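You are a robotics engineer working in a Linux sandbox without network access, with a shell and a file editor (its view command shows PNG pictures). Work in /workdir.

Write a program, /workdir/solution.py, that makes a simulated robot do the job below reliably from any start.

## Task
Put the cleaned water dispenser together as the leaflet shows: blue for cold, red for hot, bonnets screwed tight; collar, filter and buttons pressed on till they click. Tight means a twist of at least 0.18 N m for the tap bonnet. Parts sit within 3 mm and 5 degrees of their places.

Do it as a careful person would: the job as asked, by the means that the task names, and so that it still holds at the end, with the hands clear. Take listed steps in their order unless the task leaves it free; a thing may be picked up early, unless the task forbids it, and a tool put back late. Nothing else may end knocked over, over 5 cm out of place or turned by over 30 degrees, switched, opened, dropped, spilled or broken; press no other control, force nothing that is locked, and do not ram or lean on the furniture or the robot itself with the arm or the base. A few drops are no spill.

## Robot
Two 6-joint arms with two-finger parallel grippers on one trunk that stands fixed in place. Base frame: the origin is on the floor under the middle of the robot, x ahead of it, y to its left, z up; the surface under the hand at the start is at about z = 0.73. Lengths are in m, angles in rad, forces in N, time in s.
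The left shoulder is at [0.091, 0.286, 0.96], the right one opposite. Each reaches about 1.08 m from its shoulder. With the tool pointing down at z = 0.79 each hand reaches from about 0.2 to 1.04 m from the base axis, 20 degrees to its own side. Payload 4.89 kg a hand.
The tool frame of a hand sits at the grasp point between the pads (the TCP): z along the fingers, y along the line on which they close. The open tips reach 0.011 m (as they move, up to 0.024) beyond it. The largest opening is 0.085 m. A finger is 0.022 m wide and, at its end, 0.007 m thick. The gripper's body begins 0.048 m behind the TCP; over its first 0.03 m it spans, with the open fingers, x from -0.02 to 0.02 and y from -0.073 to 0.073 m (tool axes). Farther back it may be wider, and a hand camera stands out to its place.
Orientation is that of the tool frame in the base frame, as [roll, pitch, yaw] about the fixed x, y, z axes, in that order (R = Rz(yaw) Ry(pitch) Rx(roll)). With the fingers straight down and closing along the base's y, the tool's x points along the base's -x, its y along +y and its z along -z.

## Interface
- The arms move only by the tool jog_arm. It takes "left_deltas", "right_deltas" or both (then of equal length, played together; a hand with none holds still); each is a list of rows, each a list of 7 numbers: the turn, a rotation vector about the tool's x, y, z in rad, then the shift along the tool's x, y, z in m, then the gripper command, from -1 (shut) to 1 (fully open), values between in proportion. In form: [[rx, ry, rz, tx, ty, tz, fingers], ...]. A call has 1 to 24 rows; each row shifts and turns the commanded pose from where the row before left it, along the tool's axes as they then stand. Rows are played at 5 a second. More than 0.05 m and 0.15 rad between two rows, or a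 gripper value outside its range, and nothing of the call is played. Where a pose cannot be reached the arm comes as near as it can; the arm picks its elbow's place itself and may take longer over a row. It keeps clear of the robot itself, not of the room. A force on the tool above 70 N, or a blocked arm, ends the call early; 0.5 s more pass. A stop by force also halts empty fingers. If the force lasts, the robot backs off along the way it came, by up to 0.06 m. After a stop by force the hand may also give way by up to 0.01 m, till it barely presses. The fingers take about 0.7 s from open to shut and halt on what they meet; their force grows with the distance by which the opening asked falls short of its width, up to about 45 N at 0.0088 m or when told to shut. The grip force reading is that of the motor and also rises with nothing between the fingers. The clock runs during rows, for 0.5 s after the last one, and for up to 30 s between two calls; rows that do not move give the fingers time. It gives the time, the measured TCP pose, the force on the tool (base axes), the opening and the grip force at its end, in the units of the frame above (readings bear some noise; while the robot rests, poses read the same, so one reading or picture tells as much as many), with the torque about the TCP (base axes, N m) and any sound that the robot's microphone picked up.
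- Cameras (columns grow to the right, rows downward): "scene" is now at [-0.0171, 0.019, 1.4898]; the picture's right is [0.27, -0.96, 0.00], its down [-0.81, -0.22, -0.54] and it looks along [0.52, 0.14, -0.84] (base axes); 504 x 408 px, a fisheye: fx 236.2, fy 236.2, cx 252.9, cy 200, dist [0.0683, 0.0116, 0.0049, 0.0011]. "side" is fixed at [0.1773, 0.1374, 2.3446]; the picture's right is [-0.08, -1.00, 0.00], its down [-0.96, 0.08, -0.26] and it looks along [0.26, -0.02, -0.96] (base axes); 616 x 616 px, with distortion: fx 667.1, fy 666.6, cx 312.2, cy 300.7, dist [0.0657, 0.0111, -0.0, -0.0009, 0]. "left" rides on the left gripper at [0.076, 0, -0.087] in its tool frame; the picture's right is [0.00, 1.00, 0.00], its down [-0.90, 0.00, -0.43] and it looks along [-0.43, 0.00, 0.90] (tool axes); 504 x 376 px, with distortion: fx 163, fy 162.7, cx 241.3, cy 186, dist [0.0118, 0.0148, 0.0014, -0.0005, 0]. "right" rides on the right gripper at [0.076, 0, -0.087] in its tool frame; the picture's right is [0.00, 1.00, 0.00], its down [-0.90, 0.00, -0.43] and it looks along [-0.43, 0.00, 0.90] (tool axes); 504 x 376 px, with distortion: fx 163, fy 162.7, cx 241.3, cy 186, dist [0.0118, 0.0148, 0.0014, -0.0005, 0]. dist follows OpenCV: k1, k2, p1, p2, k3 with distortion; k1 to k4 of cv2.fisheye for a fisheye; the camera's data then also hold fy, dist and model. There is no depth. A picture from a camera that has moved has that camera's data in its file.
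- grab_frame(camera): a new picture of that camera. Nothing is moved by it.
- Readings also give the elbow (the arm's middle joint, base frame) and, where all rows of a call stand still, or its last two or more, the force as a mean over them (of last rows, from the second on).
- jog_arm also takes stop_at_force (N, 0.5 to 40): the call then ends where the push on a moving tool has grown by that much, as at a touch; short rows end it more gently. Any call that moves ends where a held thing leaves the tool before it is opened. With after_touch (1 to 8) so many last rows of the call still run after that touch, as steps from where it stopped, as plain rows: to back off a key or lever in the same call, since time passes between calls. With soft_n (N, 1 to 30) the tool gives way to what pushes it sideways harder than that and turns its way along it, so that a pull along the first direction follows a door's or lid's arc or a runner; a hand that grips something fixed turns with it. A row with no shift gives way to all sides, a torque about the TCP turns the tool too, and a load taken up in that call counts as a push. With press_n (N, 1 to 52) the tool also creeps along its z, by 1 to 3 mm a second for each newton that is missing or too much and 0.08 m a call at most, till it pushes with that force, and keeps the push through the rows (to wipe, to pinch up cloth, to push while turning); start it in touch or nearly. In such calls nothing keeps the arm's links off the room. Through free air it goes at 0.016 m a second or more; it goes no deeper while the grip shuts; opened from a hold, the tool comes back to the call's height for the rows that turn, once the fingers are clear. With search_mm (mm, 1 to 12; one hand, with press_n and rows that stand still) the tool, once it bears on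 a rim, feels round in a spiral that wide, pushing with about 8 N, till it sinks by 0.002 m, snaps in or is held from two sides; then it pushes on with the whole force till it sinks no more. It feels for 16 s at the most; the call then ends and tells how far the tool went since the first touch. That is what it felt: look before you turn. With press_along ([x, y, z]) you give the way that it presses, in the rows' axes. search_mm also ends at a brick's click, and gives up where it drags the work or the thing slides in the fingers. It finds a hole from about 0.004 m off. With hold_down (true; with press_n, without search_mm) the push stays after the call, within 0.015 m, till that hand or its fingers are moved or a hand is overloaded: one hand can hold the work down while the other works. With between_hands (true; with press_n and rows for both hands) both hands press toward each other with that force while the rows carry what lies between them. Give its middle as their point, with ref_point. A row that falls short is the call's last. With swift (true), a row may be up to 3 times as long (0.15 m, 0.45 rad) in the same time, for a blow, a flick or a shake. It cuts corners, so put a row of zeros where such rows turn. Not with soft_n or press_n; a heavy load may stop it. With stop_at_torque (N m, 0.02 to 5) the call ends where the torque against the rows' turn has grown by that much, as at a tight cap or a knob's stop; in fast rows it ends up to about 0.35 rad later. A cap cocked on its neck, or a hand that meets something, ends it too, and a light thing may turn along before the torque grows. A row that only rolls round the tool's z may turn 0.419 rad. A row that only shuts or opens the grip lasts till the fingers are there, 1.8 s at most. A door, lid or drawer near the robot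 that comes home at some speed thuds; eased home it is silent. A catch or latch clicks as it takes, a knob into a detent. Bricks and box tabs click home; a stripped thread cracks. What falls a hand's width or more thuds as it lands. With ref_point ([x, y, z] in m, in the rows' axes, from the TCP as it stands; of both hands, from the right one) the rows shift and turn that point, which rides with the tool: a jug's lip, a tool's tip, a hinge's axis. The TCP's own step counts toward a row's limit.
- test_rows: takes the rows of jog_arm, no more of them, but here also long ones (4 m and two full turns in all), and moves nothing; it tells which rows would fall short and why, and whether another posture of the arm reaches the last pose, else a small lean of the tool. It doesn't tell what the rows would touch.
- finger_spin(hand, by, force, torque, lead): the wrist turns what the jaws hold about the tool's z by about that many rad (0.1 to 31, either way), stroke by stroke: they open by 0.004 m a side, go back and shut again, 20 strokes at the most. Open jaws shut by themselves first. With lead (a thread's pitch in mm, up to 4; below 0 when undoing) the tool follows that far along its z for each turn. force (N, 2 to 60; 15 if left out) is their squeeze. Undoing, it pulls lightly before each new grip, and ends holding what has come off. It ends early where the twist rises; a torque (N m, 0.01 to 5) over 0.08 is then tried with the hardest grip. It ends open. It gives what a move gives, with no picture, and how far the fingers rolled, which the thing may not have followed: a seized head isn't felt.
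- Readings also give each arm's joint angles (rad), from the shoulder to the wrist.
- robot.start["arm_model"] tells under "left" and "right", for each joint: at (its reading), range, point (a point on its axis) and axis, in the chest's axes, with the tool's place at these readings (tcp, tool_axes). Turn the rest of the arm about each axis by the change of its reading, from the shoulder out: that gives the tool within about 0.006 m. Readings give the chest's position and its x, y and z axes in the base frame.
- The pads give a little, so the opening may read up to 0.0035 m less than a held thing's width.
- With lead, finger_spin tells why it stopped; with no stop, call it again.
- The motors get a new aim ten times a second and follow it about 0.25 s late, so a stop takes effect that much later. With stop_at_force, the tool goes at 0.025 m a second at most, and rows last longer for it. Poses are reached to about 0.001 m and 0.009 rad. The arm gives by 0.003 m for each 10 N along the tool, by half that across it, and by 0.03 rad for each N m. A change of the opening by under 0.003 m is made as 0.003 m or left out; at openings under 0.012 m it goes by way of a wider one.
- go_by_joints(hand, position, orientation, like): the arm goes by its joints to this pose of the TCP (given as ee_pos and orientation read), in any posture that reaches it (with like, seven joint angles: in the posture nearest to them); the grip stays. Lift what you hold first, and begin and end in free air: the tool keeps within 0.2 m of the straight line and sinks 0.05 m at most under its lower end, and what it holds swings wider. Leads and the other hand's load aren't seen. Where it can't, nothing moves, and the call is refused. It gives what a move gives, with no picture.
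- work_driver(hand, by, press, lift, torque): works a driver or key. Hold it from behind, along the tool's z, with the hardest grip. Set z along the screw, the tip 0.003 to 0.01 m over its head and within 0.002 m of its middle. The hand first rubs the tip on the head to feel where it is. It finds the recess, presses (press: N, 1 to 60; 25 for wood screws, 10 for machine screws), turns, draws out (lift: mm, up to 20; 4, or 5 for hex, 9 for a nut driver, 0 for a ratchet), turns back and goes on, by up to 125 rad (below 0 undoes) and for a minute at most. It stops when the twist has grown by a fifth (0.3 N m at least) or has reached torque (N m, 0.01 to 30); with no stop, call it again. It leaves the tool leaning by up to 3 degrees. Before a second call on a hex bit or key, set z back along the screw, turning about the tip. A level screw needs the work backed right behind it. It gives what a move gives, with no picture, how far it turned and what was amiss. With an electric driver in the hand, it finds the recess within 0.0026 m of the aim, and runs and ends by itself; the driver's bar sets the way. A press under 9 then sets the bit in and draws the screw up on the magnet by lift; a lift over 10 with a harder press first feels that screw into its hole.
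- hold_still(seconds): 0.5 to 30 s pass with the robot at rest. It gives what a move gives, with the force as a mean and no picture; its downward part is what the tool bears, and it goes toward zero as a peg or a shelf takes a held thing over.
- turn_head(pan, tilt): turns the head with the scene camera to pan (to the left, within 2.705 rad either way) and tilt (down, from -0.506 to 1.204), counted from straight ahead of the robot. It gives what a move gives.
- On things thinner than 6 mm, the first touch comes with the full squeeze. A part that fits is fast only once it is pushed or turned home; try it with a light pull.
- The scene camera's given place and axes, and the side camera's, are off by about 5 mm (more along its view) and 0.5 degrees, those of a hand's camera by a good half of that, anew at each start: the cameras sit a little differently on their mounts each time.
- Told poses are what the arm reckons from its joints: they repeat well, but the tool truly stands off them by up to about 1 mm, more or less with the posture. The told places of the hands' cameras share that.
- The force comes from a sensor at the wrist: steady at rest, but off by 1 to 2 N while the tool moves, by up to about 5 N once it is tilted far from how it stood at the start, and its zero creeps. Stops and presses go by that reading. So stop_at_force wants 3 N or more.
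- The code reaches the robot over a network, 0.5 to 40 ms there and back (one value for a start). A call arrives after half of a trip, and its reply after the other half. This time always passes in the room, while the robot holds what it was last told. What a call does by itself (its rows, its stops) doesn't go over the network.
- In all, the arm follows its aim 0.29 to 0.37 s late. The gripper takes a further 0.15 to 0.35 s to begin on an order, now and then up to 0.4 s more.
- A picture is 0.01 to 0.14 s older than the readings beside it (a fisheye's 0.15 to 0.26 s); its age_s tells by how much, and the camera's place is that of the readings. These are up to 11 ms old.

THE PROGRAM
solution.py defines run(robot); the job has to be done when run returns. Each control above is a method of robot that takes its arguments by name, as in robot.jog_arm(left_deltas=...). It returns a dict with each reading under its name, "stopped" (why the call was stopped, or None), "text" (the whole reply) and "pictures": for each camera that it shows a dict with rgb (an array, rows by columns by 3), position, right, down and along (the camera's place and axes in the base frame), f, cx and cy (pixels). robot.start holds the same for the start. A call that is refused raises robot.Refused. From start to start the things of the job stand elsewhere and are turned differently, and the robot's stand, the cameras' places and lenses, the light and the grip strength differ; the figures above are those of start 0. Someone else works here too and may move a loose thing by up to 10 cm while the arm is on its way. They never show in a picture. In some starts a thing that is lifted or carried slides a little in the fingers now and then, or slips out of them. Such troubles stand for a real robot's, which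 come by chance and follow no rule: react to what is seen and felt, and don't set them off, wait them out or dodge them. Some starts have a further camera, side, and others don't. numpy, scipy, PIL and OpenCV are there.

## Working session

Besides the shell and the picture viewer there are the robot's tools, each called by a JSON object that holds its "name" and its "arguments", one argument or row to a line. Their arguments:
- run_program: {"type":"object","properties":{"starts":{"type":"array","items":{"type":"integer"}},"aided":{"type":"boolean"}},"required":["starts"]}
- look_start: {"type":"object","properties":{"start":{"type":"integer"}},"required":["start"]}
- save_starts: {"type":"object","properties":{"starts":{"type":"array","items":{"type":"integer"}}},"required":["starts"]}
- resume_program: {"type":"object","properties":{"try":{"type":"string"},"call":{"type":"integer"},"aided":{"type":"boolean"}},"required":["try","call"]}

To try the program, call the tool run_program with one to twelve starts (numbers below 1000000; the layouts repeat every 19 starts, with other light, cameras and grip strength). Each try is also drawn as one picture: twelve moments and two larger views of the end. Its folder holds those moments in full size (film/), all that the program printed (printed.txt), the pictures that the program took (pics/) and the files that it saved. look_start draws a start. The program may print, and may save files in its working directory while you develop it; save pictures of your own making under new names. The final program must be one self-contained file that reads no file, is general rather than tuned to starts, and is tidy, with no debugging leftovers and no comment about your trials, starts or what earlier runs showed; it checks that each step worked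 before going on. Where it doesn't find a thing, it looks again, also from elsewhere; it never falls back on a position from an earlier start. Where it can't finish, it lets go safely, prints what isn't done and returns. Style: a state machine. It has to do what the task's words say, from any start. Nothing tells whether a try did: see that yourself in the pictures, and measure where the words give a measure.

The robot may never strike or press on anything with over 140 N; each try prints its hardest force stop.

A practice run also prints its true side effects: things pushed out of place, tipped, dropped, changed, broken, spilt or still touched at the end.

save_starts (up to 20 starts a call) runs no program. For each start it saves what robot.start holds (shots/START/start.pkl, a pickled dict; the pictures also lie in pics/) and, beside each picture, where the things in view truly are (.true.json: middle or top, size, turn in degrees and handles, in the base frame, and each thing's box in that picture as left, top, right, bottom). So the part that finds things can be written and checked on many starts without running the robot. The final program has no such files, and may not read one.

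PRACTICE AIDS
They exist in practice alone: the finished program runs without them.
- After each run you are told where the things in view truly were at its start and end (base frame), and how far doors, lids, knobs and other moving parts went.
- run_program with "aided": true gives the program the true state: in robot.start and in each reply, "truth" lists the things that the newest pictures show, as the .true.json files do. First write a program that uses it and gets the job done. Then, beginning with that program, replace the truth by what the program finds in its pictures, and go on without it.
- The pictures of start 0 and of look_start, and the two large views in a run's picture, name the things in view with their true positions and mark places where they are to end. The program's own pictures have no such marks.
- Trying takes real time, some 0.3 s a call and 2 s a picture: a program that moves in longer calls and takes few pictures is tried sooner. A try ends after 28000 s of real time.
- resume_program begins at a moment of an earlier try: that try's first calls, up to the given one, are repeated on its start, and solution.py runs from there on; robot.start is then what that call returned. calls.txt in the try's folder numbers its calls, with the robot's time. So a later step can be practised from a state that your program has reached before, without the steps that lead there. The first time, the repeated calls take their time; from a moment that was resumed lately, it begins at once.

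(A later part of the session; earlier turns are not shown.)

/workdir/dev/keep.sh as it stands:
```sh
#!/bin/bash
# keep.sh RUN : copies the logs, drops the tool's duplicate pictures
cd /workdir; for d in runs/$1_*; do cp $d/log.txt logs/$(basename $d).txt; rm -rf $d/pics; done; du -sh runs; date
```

{"name": "run_program", "arguments": {
  "starts": [175,156,174,165,158,159,166,173],
  "aided": true
}}

```text
start 175: the program ran to its end; ended at 347 s after 175 calls; force stops 0; side effects: none; picture: runs/029_start175/film.png
truly, at the start (base frame, m): tank baffle middle [0.774, -0.162, 0.756], turned 42.0 degrees; tap valve middle [0.889, 0.439, 0.759], turned 113.0 degrees; tap spring middle [0.637, 0.004, 0.742], turned 97.0 degrees; tap valve middle [0.912, -0.16, 0.759], turned -158.0 degrees; tap spring middle [0.995, -0.044, 0.742], turned -156.0 degrees; drip pan middle [0.833, -0.332, 0.742], turned -175.0 degrees; drip grille middle [0.922, 0.292, 0.741], turned 88.0 degrees; bottle collar middle [0.663, 0.491, 0.758], turned -9.0 degrees; air filter middle [1.008, 0.142, 0.743], turned 34.0 degrees; tap bonnet middle [0.71, 0.241, 0.74], turned -129.0 degrees; tap button middle [0.948, -0.028, 0.738], turned -170.0 degrees; tap bonnet middle [0.745, 0.31, 0.74], turned -27.0 degrees; tap button middle [0.543, 0.285, 0.738], turned -26.0 degrees; leaflet middle [0.484, -0.243, 0.863], turned 85.0 degrees; desk water dispenser middle [0.83, 0.1, 0.837], turned 90.0 degrees
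truly, at the end (base frame, m): tank baffle middle [0.774, -0.162, 0.756], turned 42.0 degrees; tap valve middle [0.889, 0.439, 0.759], turned 113.0 degrees; tap spring middle [0.637, 0.004, 0.742], turned 97.0 degrees; tap valve middle [0.912, -0.16, 0.759], turned -158.0 degrees; tap spring middle [0.995, -0.044, 0.742], turned -156.0 degrees; drip pan middle [0.93, 0.1, 0.746], turned 91.0 degrees; drip grille middle [0.929, 0.099, 0.76], turned 91.0 degrees; bottle collar middle [0.663, 0.491, 0.758], turned -9.0 degrees; air filter middle [1.008, 0.142, 0.743], turned 34.0 degrees; tap bonnet middle [0.71, 0.241, 0.74], turned -129.0 degrees; tap button middle [0.948, -0.028, 0.738], turned -170.0 degrees; tap bonnet middle [0.745, 0.31, 0.74], turned -27.0 degrees; tap button middle [0.543, 0.285, 0.738], turned -26.0 degrees; leaflet middle [0.484, -0.243, 0.863], turned 85.0 degrees
The dispenser is put together.

start 156: the program ran to its end; ended at 357 s after 179 calls; force stops 0; side effects: none; picture: runs/029_start156/film.png
truly, at the start (base frame, m): tank baffle middle [0.774, -0.162, 0.756], turned 42.0 degrees; tap valve middle [0.889, 0.44, 0.759], turned 113.0 degrees; tap spring middle [0.637, 0.004, 0.742], turned 97.0 degrees; tap valve middle [0.912, -0.16, 0.759], turned -158.0 degrees; tap spring middle [0.995, -0.044, 0.742], turned -156.0 degrees; drip pan middle [0.834, -0.331, 0.742], turned -175.0 degrees; drip grille middle [0.922, 0.292, 0.741], turned 88.0 degrees; bottle collar middle [0.663, 0.491, 0.758], turned -9.0 degrees; air filter middle [1.008, 0.142, 0.743], turned 34.0 degrees; tap bonnet middle [0.709, 0.241, 0.74], turned -129.0 degrees; tap button middle [0.948, -0.028, 0.738], turned -170.0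 degrees; tap bonnet middle [0.745, 0.31, 0.74], turned -27.0 degrees; tap button middle [0.543, 0.285, 0.738], turned -26.0 degrees; leaflet middle [0.484, -0.243, 0.863], turned 85.0 degrees; desk water dispenser middle [0.83, 0.1, 0.837], turned 90.0 degrees; pack of surface wipes middle [0.45, 0.58, 0.756], turned 98.0 degrees
truly, at the end (base frame, m): tank baffle middle [0.774, -0.162, 0.756], turned 42.0 degrees; tap valve middle [0.889, 0.44, 0.759], turned 113.0 degrees; tap spring middle [0.637, 0.004, 0.742], turned 97.0 degrees; tap valve middle [0.912, -0.16, 0.759], turned -158.0 degrees; tap spring middle [0.995, -0.044, 0.742], turned -156.0 degrees; drip pan middle [0.93, 0.1, 0.746], turned 91.0 degrees; drip grille middle [0.931, 0.099, 0.76], turned 91.0 degrees; bottle collar middle [0.663, 0.491, 0.758], turned -9.0 degrees; air filter middle [1.008, 0.142, 0.743], turned 34.0 degrees; tap bonnet middle [0.709, 0.241, 0.74], turned -129.0 degrees; tap button middle [0.948, -0.028, 0.738], turned -170.0 degrees; tap bonnet middle [0.745, 0.31, 0.74], turned -27.0 degrees; tap button middle [0.543, 0.285, 0.738], turned -26.0 degrees; leaflet middle [0.484, -0.243, 0.863], turned 85.0 degrees
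The dispenser is put together.

start 174: the program ran to its end; ended at 392 s after 189 calls; force stops 0; side effects: none; picture: runs/029_start174/film.png
truly, at the start (base frame, m): tank baffle middle [0.709, -0.302, 0.756], turned 6.0 degrees; tap valve middle [0.704, -0.2, 0.759], turned -69.0 degrees; tap spring middle [0.888, -0.293, 0.742], turned 136.0 degrees; tap valve middle [0.647, -0.194, 0.759], turned 77.0 degrees; tap spring middle [0.946, -0.217, 0.742], turned -4.0 degrees; drip pan middle [0.841, -0.471, 0.742], turned 109.0 degrees; drip grille middle [0.887, 0.299, 0.741], turned -16.0 degrees; bottle collar middle [0.706, 0.318, 0.758], turned 168.0 degrees; air filter middle [0.643, 0.184, 0.743], turned -125.0 degrees; tap bonnet middle [0.905, 0.158, 0.74], turned -35.0 degrees; tap button middle [0.843, -0.237, 0.738], turned -111.0 degrees; tap bonnet middle [0.806, 0.116, 0.74], turned -97.0 degrees; tap button middle [0.86, 0.081, 0.738], turned 117.0 degrees; leaflet middle [0.472, -0.341, 0.863], turned 102.0 degrees; desk water dispenser middle [0.78, -0.05, 0.837], turned 90.0 degrees; pack of surface wipes middle [0.4, 0.43, 0.756], turned 98.0 degrees
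truly, at the end (base frame, m): tank baffle middle [0.709, -0.302, 0.756], turned 6.0 degrees; tap valve middle [0.704, -0.2, 0.759], turned -69.0 degrees; tap spring middle [0.888, -0.293, 0.742], turned 136.0 degrees; tap valve middle [0.647, -0.194, 0.759], turned 77.0 degrees; tap spring middle [0.946, -0.217, 0.742], turned -4.0 degrees; drip pan middle [0.879, -0.051, 0.746], turned -90.0 degrees; drip grille middle [0.879, -0.051, 0.76], turned 90.0 degrees; bottle collar middle [0.706, 0.318, 0.758], turned 168.0 degrees; air filter middle [0.643, 0.184, 0.743], turned -125.0 degrees; tap bonnet middle [0.905, 0.158, 0.74], turned -35.0 degrees; tap button middle [0.843, -0.237, 0.738], turned -111.0 degrees; tap bonnet middle [0.806, 0.116, 0.74], turned -97.0 degrees; tap button middle [0.86, 0.081, 0.738], turned 117.0 degrees; leaflet middle [0.472, -0.341, 0.863], turned 102.0 degrees
The dispenser is put together.

start 165: the program ran to its end; ended at 450 s after 217 calls; force stops 0; side effects: none; picture: runs/029_start165/film.png
truly, at the start (base frame, m): tank baffle middle [0.81, -0.297, 0.756], turned -29.0 degrees; tap valve middle [0.719, 0.245, 0.759], turned -164.0 degrees; tap spring middle [0.925, -0.299, 0.742], turned 134.0 degrees; tap valve middle [0.581, 0.006, 0.759], turned 135.0 degrees; tap spring middle [0.713, -0.294, 0.742], turned -79.0 degrees; drip pan middle [0.807, -0.155, 0.742], turned 157.0 degrees; drip grille middle [0.845, 0.388, 0.741], turned 97.0 degrees; bottle collar middle [0.623, 0.368, 0.758], turned 57.0 degrees; air filter middle [0.602, 0.134, 0.743], turned -136.0 degrees; tap bonnet middle [0.92, 0.253, 0.74], turned -110.0 degrees; tap button middle [0.921, -0.221, 0.738], turned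 129.0 degrees; tap bonnet middle [0.965, 0.086, 0.74], turned 57.0 degrees; tap button middle [0.797, 0.267, 0.738], turned 159.0 degrees; leaflet middle [0.488, -0.239, 0.863], turned 89.0 degrees; desk water dispenser middle [0.78, 0.05, 0.837], turned 90.0 degrees; pack of surface wipes middle [0.4, 0.53, 0.756], turned 98.0 degrees
truly, at the end (base frame, m): tank baffle middle [0.81, -0.297, 0.756], turned -29.0 degrees; tap valve middle [0.719, 0.245, 0.759], turned -164.0 degrees; tap spring middle [0.925, -0.299, 0.742], turned 134.0 degrees; tap valve middle [0.581, 0.006, 0.759], turned 135.0 degrees; tap spring middle [0.713, -0.294, 0.742], turned -79.0 degrees; drip pan middle [0.88, 0.051, 0.746], turned 90.0 degrees; drip grille middle [0.88, 0.052, 0.76], turned 90.0 degrees; bottle collar middle [0.623, 0.368, 0.758], turned 57.0 degrees; air filter middle [0.602, 0.134, 0.743], turned -136.0 degrees; tap bonnet middle [0.92, 0.253, 0.74], turned -110.0 degrees; tap button middle [0.921, -0.221, 0.738], turned 129.0 degrees; tap bonnet middle [0.965, 0.086, 0.74], turned 57.0 degrees; tap button middle [0.797, 0.267, 0.738], turned 159.0 degrees; leaflet middle [0.488, -0.239, 0.863], turned 89.0 degrees
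The dispenser is put together.

start 158: the program ran to its end; ended at 363 s after 168 calls; force stops 0; side effects: none; picture: runs/029_start158/film.png
truly, at the start (base frame, m): tank baffle middle [0.611, 0.276, 0.756], turned -43.0 degrees; tap valve middle [0.669, -0.322, 0.759], turned -69.0 degrees; tap spring middle [0.717, 0.184, 0.742], turned -153.0 degrees; tap valve middle [0.419, 0.151, 0.759], turned -85.0 degrees; tap spring middle [0.645, 0.105, 0.742], turned 54.0 degrees; drip pan middle [0.494, 0.109, 0.742], turned -75.0 degrees; drip grille middle [0.561, -0.291, 0.741], turned -66.0 degrees; bottle collar middle [0.78, -0.466, 0.758], turned -87.0 degrees; air filter middle [0.403, -0.377, 0.743], turned -118.0 degrees; tap bonnet middle [0.748, -0.247, 0.74], turned -22.0 degrees; tap button middle [0.387, 0.013, 0.738], turned 53.0 degrees; tap bonnet middle [0.466, -0.237, 0.74], turned 142.0 degrees; tap button middle [0.365, -0.119, 0.738], turned 107.0 degrees; desk water dispenser middle [0.57, -0.1, 0.837], turned -90.0 degrees; leaflet middle [0.875, 0.186, 0.863], turned -89.0 degrees
truly, at the end (base frame, m): tank baffle middle [0.611, 0.276, 0.756], turned -43.0 degrees; tap valve middle [0.669, -0.322, 0.759], turned -69.0 degrees; tap spring middle [0.717, 0.184, 0.742], turned -153.0 degrees; tap valve middle [0.419, 0.151, 0.759], turned -85.0 degrees; tap spring middle [0.645, 0.105, 0.742], turned 54.0 degrees; drip pan middle [0.471, -0.1, 0.746], turned 90.0 degrees; drip grille middle [0.471, -0.1, 0.76], turned -90.0 degrees; bottle collar middle [0.78, -0.466, 0.758], turned -87.0 degrees; air filter middle [0.403, -0.377, 0.743], turned -118.0 degrees; tap bonnet middle [0.748, -0.247,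 0.74], turned -22.0 degrees; tap button middle [0.387, 0.013, 0.738], turned 53.0 degrees; tap bonnet middle [0.466, -0.237, 0.74], turned 142.0 degrees; tap button middle [0.365, -0.119, 0.738], turned 107.0 degrees
The dispenser is put together.

start 159: the program ran to its end; ended at 524 s after 255 calls; force stops 0; side effects: none; picture: runs/029_start159/film.png
truly, at the start (base frame, m): tank baffle middle [0.66, 0.293, 0.756], turned 148.0 degrees; tap valve middle [0.426, 0.194, 0.759], turned 152.0 degrees; tap spring middle [0.576, 0.153, 0.742], turned -45.0 degrees; tap valve middle [0.529, 0.404, 0.759], turned 135.0 degrees; tap spring middle [0.441, 0.141, 0.742], turned -76.0 degrees; drip pan middle [0.506, 0.188, 0.742], turned -90.0 degrees; drip grille middle [0.433, -0.215, 0.741], turned 77.0 degrees; bottle collar middle [0.584, -0.24, 0.758], turned -155.0 degrees; tap bonnet middle [0.385, -0.02, 0.74], turned -36.0 degrees; tap button middle [0.394, 0.101, 0.738], turned -153.0 degrees; tap bonnet middle [0.452, -0.419, 0.74], turned -37.0 degrees; tap button middle [0.661, 0.171, 0.738], turned -141.0 degrees; desk water dispenser middle [0.57, 0.0, 0.837], turned -90.0 degrees
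truly, at the end (base frame, m): tank baffle middle [0.66, 0.293, 0.756], turned 148.0 degrees; tap valve middle [0.426, 0.194, 0.759], turned 152.0 degrees; tap spring middle [0.576, 0.153, 0.742], turned -45.0 degrees; tap valve middle [0.529, 0.404, 0.759], turned 135.0 degrees; tap spring middle [0.441, 0.141, 0.742], turned -76.0 degrees; drip pan middle [0.47, 0.0, 0.746], turned -91.0 degrees; drip grille middle [0.471, -0.001, 0.76], turned -90.0 degrees; bottle collar middle [0.584, -0.24, 0.758], turned -155.0 degrees; air filter middle [0.781, -0.046, 0.743], turned 134.0 degrees; tap bonnet middle [0.385, -0.02, 0.74], turned -36.0 degrees; tap button middle [0.394, 0.101, 0.738], turned -153.0 degrees; tap bonnet middle [0.452, -0.419, 0.74], turned -37.0 degrees; tap button middle [0.661, 0.171, 0.738], turned -141.0 degrees
drip pan: the part is no longer where it was
The dispenser is put together.

start 166: the program ran to its end; ended at 376 s after 178 calls; force stops 0; side effects: none; picture: runs/029_start166/film.png
truly, at the start (base frame, m): tank baffle middle [0.767, 0.301, 0.756], turned 164.0 degrees; tap valve middle [0.546, 0.076, 0.759], turned -28.0 degrees; tap spring middle [0.857, 0.268, 0.742], turned 135.0 degrees; tap valve middle [0.551, -0.182, 0.759], turned -17.0 degrees; tap spring middle [0.708, 0.185, 0.742], turned -13.0 degrees; drip pan middle [0.579, 0.225, 0.742], turned 105.0 degrees; drip grille middle [0.653, -0.297, 0.741], turned 118.0 degrees; bottle collar middle [0.912, -0.392, 0.758], turned 6.0 degrees; air filter middle [0.798, -0.143, 0.743], turned 88.0 degrees; tap bonnet middle [0.907, -0.135, 0.74], turned 66.0 degrees; tap button middle [0.769, 0.402, 0.738], turned 0.0 degrees;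 tap bonnet middle [0.671, -0.182, 0.74], turned 144.0 degrees; tap button middle [0.533, -0.022, 0.738], turned 104.0 degrees; desk water dispenser middle [0.72, 0.0, 0.837], turned -90.0 degrees
truly, at the end (base frame, m): tank baffle middle [0.767, 0.301, 0.756], turned 164.0 degrees; tap valve middle [0.546, 0.076, 0.759], turned -28.0 degrees; tap spring middle [0.857, 0.268, 0.742], turned 135.0 degrees; tap valve middle [0.551, -0.182, 0.759], turned -17.0 degrees; tap spring middle [0.708, 0.185, 0.742], turned -13.0 degrees; drip pan middle [0.621, -0.001, 0.746], turned -90.0 degrees; drip grille middle [0.622, -0.001, 0.76], turned -90.0 degrees; bottle collar middle [0.912, -0.392, 0.758], turned 6.0 degrees; air filter middle [0.798, -0.143, 0.743], turned 88.0 degrees; tap bonnet middle [0.907, -0.135, 0.74], turned 66.0 degrees; tap button middle [0.769, 0.402, 0.738], turned 0.0 degrees; tap bonnet middle [0.671, -0.182, 0.74], turned 144.0 degrees; tap button middle [0.533, -0.022, 0.738], turned 104.0 degrees
The dispenser is put together.

start 173: the program ran to its end; ended at 398 s after 190 calls; force stops 0; side effects: none; picture: runs/029_start173/film.png
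truly, at the start (base frame, m): tank baffle middle [0.51, 0.276, 0.756], turned 11.0 degrees; tap valve middle [0.599, -0.203, 0.759], turned -41.0 degrees; tap spring middle [0.285, 0.007, 0.742], turned 79.0 degrees; tap valve middle [0.445, 0.158, 0.759], turned -127.0 degrees; tap spring middle [0.337, 0.126, 0.742], turned 90.0 degrees; drip pan middle [0.361, 0.379, 0.742], turned -180.0 degrees; drip grille middle [0.366, -0.252, 0.741], turned -97.0 degrees; bottle collar middle [0.502, -0.328, 0.758], turned -99.0 degrees; air filter middle [0.268, -0.149, 0.743], turned -13.0 degrees; tap bonnet middle [0.452, -0.154, 0.74], turned 24.0 degrees; tap button middle [0.382, 0.167, 0.738], turned 48.0 degrees; tap bonnet middle [0.354, -0.365, 0.74], turned 23.0 degrees; tap button middle [0.345, -0.134, 0.738], turned 169.0 degrees; desk water dispenser middle [0.47, 0.0, 0.837], turned -90.0 degrees; leaflet middle [0.805, 0.269, 0.863], turned -85.0 degrees
truly, at the end (base frame, m): tank baffle middle [0.51, 0.276, 0.756], turned 11.0 degrees; tap valve middle [0.599, -0.203, 0.759], turned -41.0 degrees; tap spring middle [0.285, 0.007, 0.742], turned 79.0 degrees; tap valve middle [0.445, 0.158, 0.759], turned -127.0 degrees; tap spring middle [0.337, 0.126, 0.742], turned 90.0 degrees; drip pan middle [0.371, -0.001, 0.746], turned 90.0 degrees; drip grille middle [0.37, -0.002, 0.76], turned -90.0 degrees; bottle collar middle [0.502, -0.328, 0.758], turned -99.0 degrees; air filter middle [0.268, -0.149, 0.743], turned -13.0 degrees; tap bonnet middle [0.452, -0.154, 0.74], turned 24.0 degrees; tap button middle [0.382, 0.167, 0.738], turned 48.0 degrees; tap bonnet middle [0.354, -0.365, 0.74], turned 23.0 degrees; tap button middle [0.345, -0.134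, 0.738], turned 169.0 degrees
The dispenser is put together.
```

```bash
cd /workdir; ls runs | tail -30; du -sh runs; wc -l src/*.py; dev/keep.sh 029; ls logs | tail -10
```

```text
026_start154
026_start155
026_start156
026_start157
026_start158
026_start159
026_start160
026_start161
026_start162
026_start163
027_start164
027_start165
027_start166
027_start167
027_start168
027_start169
027_start170
027_start171
027_start172
027_start173
027_start174
027_start175
029_start156
029_start158
029_start159
029_start165
029_start166
029_start173
029_start174
029_start175
778M	runs
    31 src/a_head.py
   287 src/b_shapes.py
   143 src/c_arm.py
   366 src/d_plan.py
   124 src/e_motion.py
   186 src/f1_view.py
   375 src/f2_sight.py
   526 src/g_job.py
  2038 total
693M	runs
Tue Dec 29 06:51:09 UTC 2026
027_start174.txt
027_start175.txt
029_start156.txt
029_start158.txt
029_start159.txt
029_start165.txt
029_start166.txt
029_start173.txt
029_start174.txt
029_start175.txt
```

```bash
cd /workdir; for s in 175 156 174 165 158 159 166 173; do echo "== $s"; grep -E "nudged|grille-pan|no longer|peek" logs/029_start$s.txt | cut -c1-220; done
```

```text
== 175
      grille-pan [14.  7.  9.] tilt 0 yaw 0.0 pan-seat [0.5 1.7]
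   nudged (0, np.float64(1.0), 0) 0.003 left True [-90. -45.] 0.0 1.1
      grille-pan [ 8. -1.  6.] tilt 13 yaw 0.0 pan-seat [0.5 0.7]
   nudged (1, 0, 0) 0.004 left False [100.  65.] 0.0 4.3
      grille-pan [-1. -1.  0.] tilt 0 yaw 0.0 pan-seat [0.5 0.7]
== 156
      grille-pan [15.  6.  9.] tilt 0 yaw -1.0 pan-seat [-0.2 -0.3]
   nudged (0, np.float64(1.0), 0) 0.003 left False [-80. -40.] 0.0 3.0
      grille-pan [11. -1.  6.] tilt 13 yaw -1.0 pan-seat [-0.2 -0.3]
   nudged (1, 0, 0) 0.004 left False [100.  65.] 0.0 2.5
      grille-pan [ 1. -1.  0.] tilt 0 yaw 0.0 pan-seat [-0.2 -0.3]
== 174
      grille-pan [14.  4.  9.] tilt 0 yaw 0.0 pan-seat [-0.9 -0.5]
   nudged (0, np.float64(1.0), 0) 0.003 left False [-100.  -40.] 0.0 3.0
      grille-pan [12.  1.  6.] tilt 14 yaw 0.0 pan-seat [-0.9 -0.5]
   nudged (0, np.float64(-1.0), 0) 0.0 right False [ 80. -40.] 0.0 1.4
      grille-pan [12.  1.  6.] tilt 14 yaw 0.0 pan-seat [-0.9 -0.5]
   nudged (1, 0, 0) 0.004 left False [90. 60.] 0.0 4.2
      grille-pan [0. 0. 0.] tilt 0 yaw 0.0 pan-seat [-0.9 -0.5]
== 165
      grille-pan [12.  1.  6.] tilt 14 yaw 0.0 pan-seat [-0.2  1.7]
   nudged (0, np.float64(1.0), 0) 0.003 left False [-100.  -40.] 0.0 2.8
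      grille-pan [12.  1.  6.] tilt 14 yaw 0.0 pan-seat [-0.2  1.7]
   nudged (0, np.float64(-1.0), 0) 0.0 right False [ 80. -40.] 0.0 0.0
      grille-pan [12.  1.  6.] tilt 14 yaw 0.0 pan-seat [-0.2  1.7]
   nudged (1, 0, 0) 0.004 left False [90. 60.] 0.0 4.7
      grille-pan [-0.  1.  0.] tilt 0 yaw 0.0 pan-seat [-0.2  1.7]
== 158
      grille-pan [15.  4.  9.] tilt 0 yaw 0.0 pan-seat [-0.6 -0.2]
   nudged (0, np.float64(1.0), 0) 0.003 left False [ 70. -35.] 0.0 2.3
      grille-pan [ 7. -0.  6.] tilt 12 yaw 0.0 pan-seat [-0.6 -0.2]
   nudged (0, np.float64(-1.0), 0) 0.0 right False [-40. -35.] 0.0 0.7
      grille-pan [ 7. -0.  6.] tilt 12 yaw 0.0 pan-seat [-0.6 -0.2]
   nudged (1, 0, 0) 0.004 right False [-40. -45.] 0.0 2.2
      grille-pan [0. 0. 0.] tilt 0 yaw 0.0 pan-seat [-0.6 -0.2]
== 159
drip pan: the part is no longer where it was
      grille-pan [15.  4.  9.] tilt 0 yaw 1.0 pan-seat [-0.8  0.4]
   nudged (0, np.float64(-1.0), 0) 0.003 right False [-30. -35.] 0.0 3.9
      grille-pan [ 6. -1.  6.] tilt 12 yaw 0.0 pan-seat [-0.8  0.4]
   nudged (0, np.float64(1.0), 0) 0.0 left False [ 70. -35.] 0.0 -0.4
      grille-pan [ 6. -1.  6.] tilt 12 yaw 0.0 pan-seat [-0.8  0.4]
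   nudged (1, 0, 0) 0.004 right False [-30. -40.] 0.0 5.9
      grille-pan [-1. -1.  0.] tilt 0 yaw 1.0 pan-seat [-0.8  0.4]
== 166
      grille-pan [15.  5.  9.] tilt 0 yaw 0.0 pan-seat [-0.9 -0. ]
   nudged (0, np.float64(1.0), 0) 0.003 left False [ 30. -35.] 0.0 3.3
      grille-pan [ 7. -2.  6.] tilt 12 yaw 0.0 pan-seat [-0.9 -0. ]
   nudged (0, np.float64(-1.0), 0) 0.0 right False [-90. -40.] 0.0 0.2
      grille-pan [ 7. -0.  6.] tilt 12 yaw 0.0 pan-seat [-0.9 -0. ]
   nudged (1, 0, 0) 0.004 left False [ 30. -40.] 0.0 5.2
      grille-pan [-1.  0.  0.] tilt 0 yaw 0.0 pan-seat [-0.9 -0. ]
== 173
      grille-pan [15.  5.  9.] tilt 0 yaw 0.0 pan-seat [-1.1 -1.1]
   nudged (0, np.float64(-1.0), 0) 0.003 right False [-90. -40.] 0.0 2.7
      grille-pan [13. -1.  6.] tilt 15 yaw 0.0 pan-seat [-1.1 -1.1]
   nudged (0, np.float64(1.0), 0) 0.0 left False [ 70. -35.] 0.0 0.3
      grille-pan [13. -1.  6.] tilt 15 yaw 0.0 pan-seat [-1.1 -1.1]
   nudged (1, 0, 0) 0.004 right False [-50. -45.] 0.0 5.2
      grille-pan [ 1. -1.  0.] tilt 0 yaw 0.0 pan-seat [-1.1 -1.1]
```

```bash
cd /workdir; cat src/g_job.py
```

```text
# ------------------------------------------------------------------------------------------------
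# The job
# ------------------------------------------------------------------------------------------------

PARKING = {"left": np.array([0.40, 0.40, 1.22, 0, 0]), "right": np.array([0.40, -0.40, 1.22, 0, 0])}
TABLE = 0.73
LEAD = 0.0015 / (2 * PI)
TIGHT = 0.33
MOST_TROUBLES = 8
MOST_CARRIES = 16
MOST_STROKES = 80
TRIMS = (0.0, 0.005, 0.01, 0.015, 0.02)
# Where a part is tried on its seat in turn: along the pads and across them.
TRIES = 0.001 * np.array([(0, 0), (-2.5, 0), (2.5, 0), (0, 2), (0, -2), (-4.5, 0), (4.5, 0)])
# The grille is laid on the pan's rim this far toward the hand, so that a push from that end makes it drop in.
GRILLE_SHORT = 0.004
# How far beyond its seat a pan or a grille is pushed in turn till it sits.
NUDGES = (0.003, 0.005, 0.007)


def survey_poses(side, attempt):
    """Poses from which a hand's camera sees its half of the table; other ones for each attempt."""
    out = 1 if side == "left" else -1
    near, far, inner, outer = ((.36, .85, .13, .40), (.40, .82, .18, .34), (.43, .78, .11, .37))[attempt % 3]
    tour = ((near, outer, 0, -.15), (far - .25, outer, 0, 0), (far, outer, -2.6, 0),
            (far - .05, inner, -2.6, 0), (far - .25, inner, 0, 0), (near, inner, 0, -.15))
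    return [np.array([x, out * y, TABLE + 0.39, out * yaw, lean]) for x, y, yaw, lean in tour]


class Assembly:
    """The state machine. A state is a method that does its work and returns the next state.

    survey -> calibrate -> search -> choose -> approach -> inspect -> grasp -> carry -> align -> insert
           -> rest, press or screw -> check -> advance -> choose ... -> finish
    The pan goes align -> lodge -> check. Pan and grille go check -> nudge -> check till they sit.
    A part that must change hands, or be stood up, goes carry -> set_down -> choose.
    Any trouble leads to recover, and from there to survey, or at last to give_up.
    """

    def __init__(self, robot):
        self.link = Link(robot)
        self.hands = {side: Hand(self.link, side) for side in PARKING}
        self.world = World(TABLE, Clutter(TABLE))
        self.planner = Planner(self.world, {side: hand.model for side, hand in self.hands.items()}, PARKING)
        self.sight = Sight(self.world)
        self.hand, self.views, self.calibrated = self.hands["left"], [], False
        self.part = self.plan = self.route = self.held = self.retreat = None
        self.troubles = self.carries = self.nudged = self.turned = self.quiet = 0
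        self.bound_for_seat, self.near_end = False, 1

    def run(self):
        state = self.survey
        while state:
            try:
                DEBUG("state", state.__name__, job=self)
                state = state()
            except Trouble as trouble:
                print(f"{self.step.label}: {trouble}")
                self.held = None if isinstance(trouble, Slip) else self.held
                self.troubles += 1
                state = self.recover if self.troubles <= MOST_TROUBLES else self.give_up

    @property
    def step(self):
        return STEPS[min(len(self.world.fitted), len(STEPS) - 1)]

    @property
    def carried(self):
        """The held part, where it is now."""
        return Part(self.part.kind, self.part.colour, self.hand.frame @ self.held)

    # Getting about and looking

    def way(self, hand, goal):
        load = part_spheres(self.part.kind, self.held) if self.held and hand is self.hand else None
        self.planner.resting = {side: other.pose for side, other in self.hands.items()}
        way = self.planner.route(hand.side, hand.pose, goal, hand.width, load, self.part if load is not None else None)
        self.planner.resting = dict(PARKING)
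        DEBUG("no route", hand.side, hand.pose, goal, job=self) if not way else None
        return way if way and hand.can_follow(way) else None

    def go(self, hand, goal):
        """Takes the hand to the goal if there is a free way, and tells whether there was."""
        way = self.way(hand, goal)
        if way:
            self.retreat = None
            hand.move(way)
        return bool(way)

    def travel(self, hand, goal):
        if not self.go(hand, goal):
            raise Trouble(f"no free way for the {hand.side} hand")

    def take_turn(self, side):
        """Parks the other hand, so that this one has room."""
        for hand in self.hands.values():
            if hand.side != side and span(hand.pose, PARKING[hand.side]) > 0.02:
                self.hand = hand
                self.travel(hand, PARKING[hand.side])
        self.hand = self.hands.get(side, self.hand)

    def look(self):
        hand = self.hand
        return View(hand.picture(), hand.frame, hand.width, self.sight.mounts[hand.side], self.sight.woods[hand.side])

    def look_from(self, viewpoints):
        """A list with the view from the first of the viewpoints that can be reached."""
        for side, pose in viewpoints[:5]:
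            self.take_turn(side)
            if self.go(self.hand, pose):
                return [self.look()]
        return []

    # States that find out how things stand

    def survey(self):
        world, sight = self.world, self.sight
        self.views = [view for side in sorted(self.hands, key=lambda side: side != self.hand.side)
                      for pose in survey_poses(side, self.troubles) for view in self.look_from([(side, pose)])]
        if not self.calibrated:
            sight.find_wood(self.views)
        if not (self.calibrated and sight.follow_dispenser(self.views)):
            sight.find_dispenser(self.views)
            if not (sight.follow_dispenser if self.calibrated else sight.calibrate)(self.views):
                raise Trouble("the dispenser is not in sight")
        sight.find_clutter(self.views)
        return self.search if self.calibrated else self.calibrate

    def calibrate(self):
        """Each camera looks at the dispenser from three sides, which tells how it sits on its hand."""
        marks = self.world.dispenser.outer([(TAP_X, y, TAP_TOP + .005) for y in (COLD_Y, HOT_Y)]
                                           + [(x, y, BODY.z1 + .005) for x in (-.07, .09) for y in (-.09, .09)])
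        for side in sorted(self.hands, key=lambda side: side != self.hand.side):
            for yaw in (-2.0, 0.0, 2.0):
                self.views += self.look_from(self.planner.viewpoints(marks, [side], yaw + np.array([-0.4, 0, 0.4])))
        self.calibrated = self.sight.calibrate(self.views)
        if not self.calibrated:
            raise Trouble("the pictures of the dispenser do not agree")
        return self.search

    def search(self):
        """Looks into what the dispenser has hidden, and finds the parts; if one is missing, it looks all round it."""
        world, sight = self.world, self.sight
        for _ in range(3):
            hidden = sight.unseen(self.views)
            if len(hidden) >= 4:
                self.views += self.look_from(self.planner.viewpoints(hidden, self.hands))
        world.loose = []
        sight.find_parts(self.views)
        if world.missing():
            strip = np.mgrid[.12:.21:.04, -.12:.13:.06, .01:.02].reshape(3, -1).T
            for quarter in range(4):
                points = world.dispenser.outer(strip @ turn_z(quarter * PI / 2))
                self.views += self.look_from(self.planner.viewpoints(points, self.hands))
            sight.find_parts(self.views)
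        sight.find_clutter(self.views)
        return self.choose

    # States that take a part and carry it

    def choose(self):
        step = self.step
        parts = [part for part in self.world.loose if part.kind is step.kind and part.colour == step.colour]
        if self.bound_for_seat and (step.kind, step.colour) in self.world.missing():
            return self.resume
        if not parts:
            raise Trouble("the part is not in sight")
        self.bound_for_seat = False
        self.carries += 1
        if self.carries > MOST_CARRIES:
            return self.give_up
        ways = (functools.partial(self.planner.carries, step, leeway=1.5 + 2 * self.carries), self.planner.clearings)
        for carries, self.world.clutter.trim in itertools.product(ways, TRIMS):
            for self.plan, self.part in itertools.islice(carries(parts), 20):
                plan, hover = self.plan, raised(self.plan.pick, HOVER)
                load = part_spheres(self.part.kind, tool_frame(plan.pick).inverse() @ self.part.frame)
                self.route = self.planner.route(plan.side, hover, self.destination(), plan.grasp.width, load, self.part)
                if self.route:
                    self.take_turn(plan.side)
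                    if self.hand.width > taking_width(plan.grasp) + 0.01:
                        self.hand.open(taking_width(plan.grasp))
                    if self.go(self.hand, hover):
                        return self.inspect
        raise Trouble("no way to take the part")

    def destination(self):
        return raised(self.plan.place, ARRIVAL + (0 if self.plan.spot else standoff(self.step)))

    def inspect(self):
        """Looks at the part from above: it must still be where, and the way up, that the plan has it."""
        part, pick = self.part, self.plan.pick
        self.hand.open(taking_width(self.plan.grasp))
        planned, view = part.frame, self.look()
        if not self.sight.follow(view, part, doubt=True):
            raise Trouble("the part is no longer where it was")
        if any(self.sight.gone(view, other) for other in self.world.loose):
            raise Trouble("another part has been moved")
        self.sight.find_foot(view, part)
        moved = part.frame @ planned.inverse()
        if moved.tilt > 0.1 or span(pick, following(pick, moved)) > 0.015:
            return self.choose
        self.plan = self.plan._replace(pick=following(pick, moved))
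        return self.grasp

    def grasp(self):
        """Looks at the part again from close by, shuts the fingers on it and lifts it."""
        hand, part, pick = self.hand, self.part, self.plan.pick
        self.retreat = hand.pose
        hand.move([raised(pick, 0.02)], 0.012)
        hand.settle(raised(pick, 0.008))
        planned = part.frame
        if not self.sight.follow(self.look(), part) or length(part.frame.origin - planned.origin) > 0.008:
            raise Trouble("the part is no longer where it was")
        pick = following(pick, part.frame @ planned.inverse())
        if hand.feel(pick[:3] - hand.pose[:3]):
            raise Trouble("the fingers met something")
        hand.shut()
        self.check_grip()
        self.held = hand.frame.inverse() @ part.frame
        self.held.origin[1] = (tool_frame(pick).inverse() @ part.frame).origin[1]
        DEBUG("held", job=self)
        hand.rise(HOVER)
        return self.carry

    def check_grip(self):
        if abs(self.hand.width - self.plan.grasp.width) > 0.002:
            raise (Slip if self.hand.width < 0.001 else Trouble)(f"the fingers are {self.hand.width * 1000:.1f} mm apart")

    def carry(self):
        self.retreat, self.bound_for_seat = None, not self.plan.spot
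        self.quiet, self.nudged, self.turned = len(self.link.sounds), 0, 0.0
        if self.hand.can_follow(self.route):
            self.hand.move(self.route)
        else:
            self.travel(self.hand, self.destination())
        return self.set_down if self.plan.spot else self.align

    def set_down(self):
        hand, part, spot = self.hand, self.part, self.plan.spot
        hand.feel((spot.origin[2] - 0.003 - self.carried.frame.origin[2]) * UP)
        part.frame = part.kind.resting(*self.carried.middle[:2], self.world.table,
                                       self.carried.frame.yaw if part.kind.oblong else spot.yaw, spot.tilt)
        hand.open(leaving_width(self.plan.grasp) + 0.006)
        self.held = None
        if spot.tilt:
            hand.play(hand.shift(-0.04 * hand.frame.axes[:, 2]))
        hand.rise(HOVER)
        return self.choose

    # States that fit the part

    def let_go(self, height):
        self.hand.open(leaving_width(self.plan.grasp))
        self.held, self.part.frame = None, self.world.seat(self.step)
        self.hand.rise(height)

    def align(self):
        step, hand = self.step, self.hand
        self.retreat = hand.pose
        if not (step.kind.oblong or self.sight.follow_dispenser([self.look()], self.carried)):
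            raise Trouble("the dispenser is no longer where it was")
        place = self.world.release(step)
        self.near_end = np.sign(place.inner(hand.frame.origin)[1])
        place.origin += place.axes[:, 1] * self.near_end * GRILLE_SHORT * (step.kind is GRILLE)
        pose = self.plan.place.copy()
        pose[3] += wrap(2 * (place.yaw - (tool_frame(pose) @ self.held).yaw)) / 2 * step.kind.oblong
        pose[:3] = place.origin + standoff(step) * UP - tool_axes(pose) @ self.held.origin
        hand.settle(pose)
        self.check_grip()
        DEBUG("aligned", job=self)
        return self.lodge if step.kind is PAN else self.insert

    def height_left(self):
        return self.carried.frame.origin[2] - self.world.release(self.step).origin[2]

    def lower(self):
        """Lowers the held part till it meets something, and tells whether it is down."""
        beyond = 0.0 if self.step.kind in (SPRING, GRILLE) else 0.002
        self.hand.feel(-(self.height_left() + beyond) * UP, stride=0.002)
        DEBUG("down", round(self.height_left() * 1e3, 1), self.hand.reading("force"))
        return self.height_left() < 0.002

    def feel_round(self):
        """Searches for the way down from each rim that the part meets, and tells whether it gets down.

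        The baffle is not pressed on the tank's rim, which would tip it in the fingers.
        """
        for _ in range(3):
            height = self.height_left()
            if self.step.kind is BAFFLE and height > 0.025:
                break
            self.hand.press(8, search_mm=3)
            DEBUG("search", self.link.reply["stopped"])
            if self.lower():
                return True
            if self.height_left() > height - 0.002:
                break
        return False

    def insert(self):
        """Lowers the part onto its seat; where it does not get down, it tries again a little aside."""
        hand, above = self.hand, self.hand.pose
        for aside in TRIES:
            if aside.any():
                DEBUG("aside", aside * 1e3)
                hand.rise(above[2] - hand.pose[2])
                hand.settle(above + np.r_[turn_z(above[3]) @ (*aside, 0), 0, 0])
            down = self.lower() or self.feel_round()
            self.check_grip()
            if down and self.step.kind is BAFFLE and self.sight.seated(self.look(), self.step) is False:
                raise Trouble("it hangs askew in the tank")
            if down:
                return getattr(self, self.step.fastening)
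        raise Trouble(f"it stops {self.height_left() * 1000:.0f} mm too high")

    def rest(self):
        self.let_go(0.02 if self.step.kind.oblong else standoff(self.step))
        DEBUG("peek") if self.step.kind is GRILLE else None
        return self.nudge if self.step.kind is GRILLE else self.check

    def press(self):
        hand, step = self.hand, self.step
        self.let_go(0.0)
        if not self.snapped():
            touch = pressing_pose(self.world.release(step).origin + step.kind.height * UP, *hand.pose[3:])
            hand.rise(touch[2] + 0.012 - hand.pose[2])
            hand.shut()
            hand.settle(raised(touch, 0.005), 0.0006)
            hand.feel(-0.009 * UP, stride=0.002)
            for force in (15, 25, 35, 44, 52):
                hand.press(force)
                if self.snapped():
                    DEBUG("snap at", force)
                    break
            else:
                raise Trouble("it does not click")
        hand.rise(0.03)
        return self.check

    def snapped(self):
        return any("snap" in sound or "click" in sound for sound in self.link.sounds[self.quiet:])

    def screw(self):
        """Turns the bonnet down stroke by stroke, and goes on in small steps once it resists."""
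        hand, grasp = self.hand, self.plan.grasp
        axis, start = self.carried.frame.origin, hand.pose[3]
        self.held, self.part.frame = None, self.world.seat(self.step)
        stroke = self.planner.stroke_room(hand.side, self.step, start, grasp, self.part, LEAST_GAP / 2)[0] * YAWS[1]
        turned, resists, idle, first_push = 0.0, False, self.twist(axis), hand.reading("force")
        for _ in range(min(MOST_STROKES, int(10 * PI / stroke)) if stroke else 0):
            angles = np.linspace(0, stroke, int(stroke / (0.07 if resists else 0.1)) + 2)[1:]
            poses = raised(holding_poses(axis, start - angles, grasp), -LEAD * (turned + angles))
            rows = hand.rows([tool_frame(pose) for pose in poses])
            if resists:
                for row in rows:
                    hand.play([row] + hand.still(1))
                    if self.twist(axis) - idle > TIGHT:
                        break
                resists = self.twist(axis) - idle > 0.1
            elif turned < PI:
                resists = hand.press(4, rows + hand.still(1), stop_at_torque=0.15)
            else:
                resists = hand.play(rows + hand.still(1), stop_at_torque=0.15)
            twist, push, end = self.twist(axis), hand.reading("force"), hand.pose[3]
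            turned, self.turned = turned + start - end, self.turned + start - end
            hand.open(leaving_width(grasp))
            idle = self.twist(axis)
            if twist - idle > 0.8 * TIGHT:
                DEBUG("tight", round(twist - idle, 2), "after", round(turned, 1), "stroke", round(stroke, 1))
                if self.turned < 4 * PI:
                    raise Trouble("the bonnet jams before it is down")
                hand.rise(0.04)
                return self.check
            DEBUG("stroke", np.r_[(first_push - hand.reading("force"))[:2], (push - hand.reading("force"))[:2]], round(twist - idle, 2))
            axis[:2] += 0.00008 * ((first_push + push) / 2 - hand.reading("force"))[:2]
            hand.move(list(raised(holding_poses(axis, np.linspace(end, start, 6), grasp), -LEAD * turned)))
            hand.shut()
            first_push = hand.reading("force")
        raise Trouble("the bonnet does not get tight")

    def twist(self, axis):
        """The torque on the tool about the upright line through `axis`."""
        hand = self.hand
        return (hand.reading("wrist_torque") + np.cross(hand.frame.origin - axis, hand.reading("force")))[2]

    def lodge(self):
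        """The pan has a millimetre of room between its rails, so its near end dips in first and feels for the rail."""
        hand, step, place = self.hand, self.step, self.world.release(self.step)
        outward = place.axes[:, 1] * self.near_end
        end = hand.frame.inner(self.carried.frame.origin + 0.075 * outward + 0.006 * UP)
        hand.move([leaned(hand.pose, PAN_DIP, hand.frame.outer(end)) - np.r_[0.007 * outward, 0, 0]], 0.004)
        hand.feel((self.world.table + step.meet - hand.frame.outer(end)[2]) * UP, stride=0.002)
        DEBUG("dipped", self.world.dispenser.inner(hand.frame.outer(end)) * 1e3, hand.reading("force"))
        if not hand.feel(0.02 * outward, stride=0.001):
            raise Trouble("it does not find the rail")
        DEBUG("rail", self.world.dispenser.inner(hand.frame.outer(end)) * 1e3, hand.reading("force"))
        hand.move([leaned(hand.pose, -PAN_DIP, hand.frame.outer(end)) - np.r_[0.0007 * outward, 0, 0]], 0.003)
        hand.feel((0.001 - self.height_left()) * UP, force=8, stride=0.002)
        DEBUG("down", round(self.height_left() * 1e3, 1), self.world.dispenser.inner(hand.frame.outer(end)) * 1e3, hand.reading("force"))
        if self.height_left() > 0.007:
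            raise Trouble("it does not go down between the rails")
        hand.feel(-(step.short[0] + 0.002) * place.axes[:, 0], stride=0.001)
        DEBUG("slid", self.world.dispenser.inner(self.carried.frame.origin) * 1e3, hand.reading("force"))
        self.let_go(0.03)
        return self.check

    def push(self, way, beyond, trims=TRIMS):
        """Pushes pan or grille toward its seat with shut fingers, just above the rim behind which it has to drop."""
        step, seat, plate = self.step, self.world.seat(self.step), self.step.kind.solids[0]
        lead = 0.008 + GRILLE_SHORT * (way[1] == self.near_end)
        outward, travel = seat.axes @ way, np.dot(way, step.short) + lead + beyond
        edge, breadth = np.array([plate.dx, plate.dy])[::1 if way[0] else -1] + plate.radius
        contact = seat.outer((step.short[0], 0, step.meet + 0.003 - step.seat[2]) + (edge + lead) * np.array(way))
        for self.world.clutter.trim in trims:
            for side, pose in self.planner.nudges(contact, outward, travel, 0.3 * breadth, self.part)[:4]:
                self.take_turn(side)
                self.hand.shut()
                if self.go(self.hand, raised(pose, 0.02)):
                    self.retreat = self.hand.pose
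                    self.hand.move([pose], 0.006)
                    self.hand.feel(-travel * outward, stride=0.001)
                    DEBUG("nudged", way, beyond, side, bool(self.link.reply["stopped"]), np.degrees(pose[3:]), self.world.clutter.trim, round((self.hand.pose - pose)[:3] @ -outward * 1e3 - (travel - beyond) * 1e3, 1))
                    self.hand.move([pose, self.retreat], 0.01)
                    DEBUG("peek")
                    return
        self.world.clutter.trim = 0.0

    def nudge(self):
        """Pushes the part lengthwise, so that it drops in at the back, then back to the middle, and then from the front."""
        beyond = NUDGES[self.nudged]
        self.nudged += 1
        self.push((0, self.near_end, 0), beyond)
        self.push((0, -self.near_end, 0), beyond - NUDGES[0], TRIMS[:2])
        self.push((1, 0, 0), beyond + 0.001)
        return self.check

    def check(self):
        """Looks whether the part sits on its seat, from elsewhere if need be."""
        step, seat = self.step, self.world.seat(self.step)
        DEBUG("done", job=self)
        if step.kind in (BAFFLE, COLLAR, FILTER, VALVE, SPRING) and self.sight.seated(self.look(), step):
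            return self.advance
        facing = seat.axes @ ((0.5, 0, 0.87) if step.kind.oblong else UP)
        viewpoints = self.planner.viewpoints(seat.outer(step.kind.solids[0 if step.kind.oblong else -1].corners[32:]),
                                             self.hands, facing=facing)
        for first in (0, 3):
            for view in self.look_from(viewpoints[first:]):
                self.sight.follow_dispenser([view])
                if self.sight.seated(view, step, slack=0.0025 * (self.nudged > 0)):
                    return self.advance
        if step.kind.oblong and self.nudged < len(NUDGES):
            return self.nudge
        raise Trouble("it is not seen on its seat")

    def advance(self):
        self.world.loose.remove(self.part)
        self.world.fitted.append(self.step)
        self.troubles, self.carries, self.bound_for_seat = 0, 0, False
        return self.choose if len(self.world.fitted) < len(STEPS) else self.finish

    def finish(self):
        self.take_turn(None)
        print("The dispenser is put together.")

    # States after trouble

    def recover(self):
        """Gets clear, puts back on the table what is still in the hand, and looks at everything afresh."""
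        hand = self.hand
        if not self.held and hand.fingers == -1 and hand.width > 0.001:
            hand.open(min(hand.width + 0.012, FULL_OPENING))
        retreat, self.retreat = self.retreat, None
        if retreat is not None:
            hand.feel((retreat[2] - hand.pose[2]) / 2 * UP, force=8)
            hand.move([retreat], 0.01)
        if self.held:
            tilt = round(np.degrees(self.part.frame.tilt))
            for self.plan in self.planner.moves(self.part, [self.plan[:4]], tilt):
                if self.go(hand, self.destination()):
                    self.set_down()
                    break
        if self.held or not self.go(hand, PARKING[hand.side]):
            hand.feel(-0.01 * hand.frame.axes[:, 2], force=8)
            raise Trouble(f"the {hand.side} hand is hemmed in")
        self.take_turn(hand.side)
        for hand in self.hands.values():
            hand.open(FULL_OPENING)
        return self.survey

    def resume(self):
        """The part was on its way to its seat and is not on the table, so the step goes on at the seat."""
        step, plan = self.step, self.plan
        self.part = Part(step.kind, step.colour, self.world.release(step))
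        self.world.loose.append(self.part)
        self.nudged = min(self.nudged, 1)
        if step.fastening == "rest":
            self.part.frame = self.world.seat(step)
            return self.check
        self.take_turn(plan.side)
        self.hand.open(leaving_width(plan.grasp))
        place = holding_poses(self.part.frame.origin, plan.place[3] - plan.grasp.yaw, plan.grasp)
        self.travel(self.hand, raised(place, standoff(step)))
        self.retreat = self.hand.pose
        if self.hand.feel(-standoff(step) * UP):
            raise Trouble("the fingers met something")
        self.hand.shut()
        self.check_grip()
        self.held = self.hand.frame.inverse() @ self.part.frame
        return getattr(self, step.fastening)

    def give_up(self):
        """Lowers what is held till it rests on something, lets go, and parks the hands if they can get away."""
        try:
            if self.held:
                self.hand.feel((self.world.table - self.carried.frame.origin[2]) * UP)
                self.let_go(0.0)
            self.take_turn(None)
        except Trouble as trouble:
            print(trouble)
        print("Not done:", ", ".join(step.label for step in STEPS[len(self.world.fitted):]))


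def run(robot):
    Assembly(robot).run()
```

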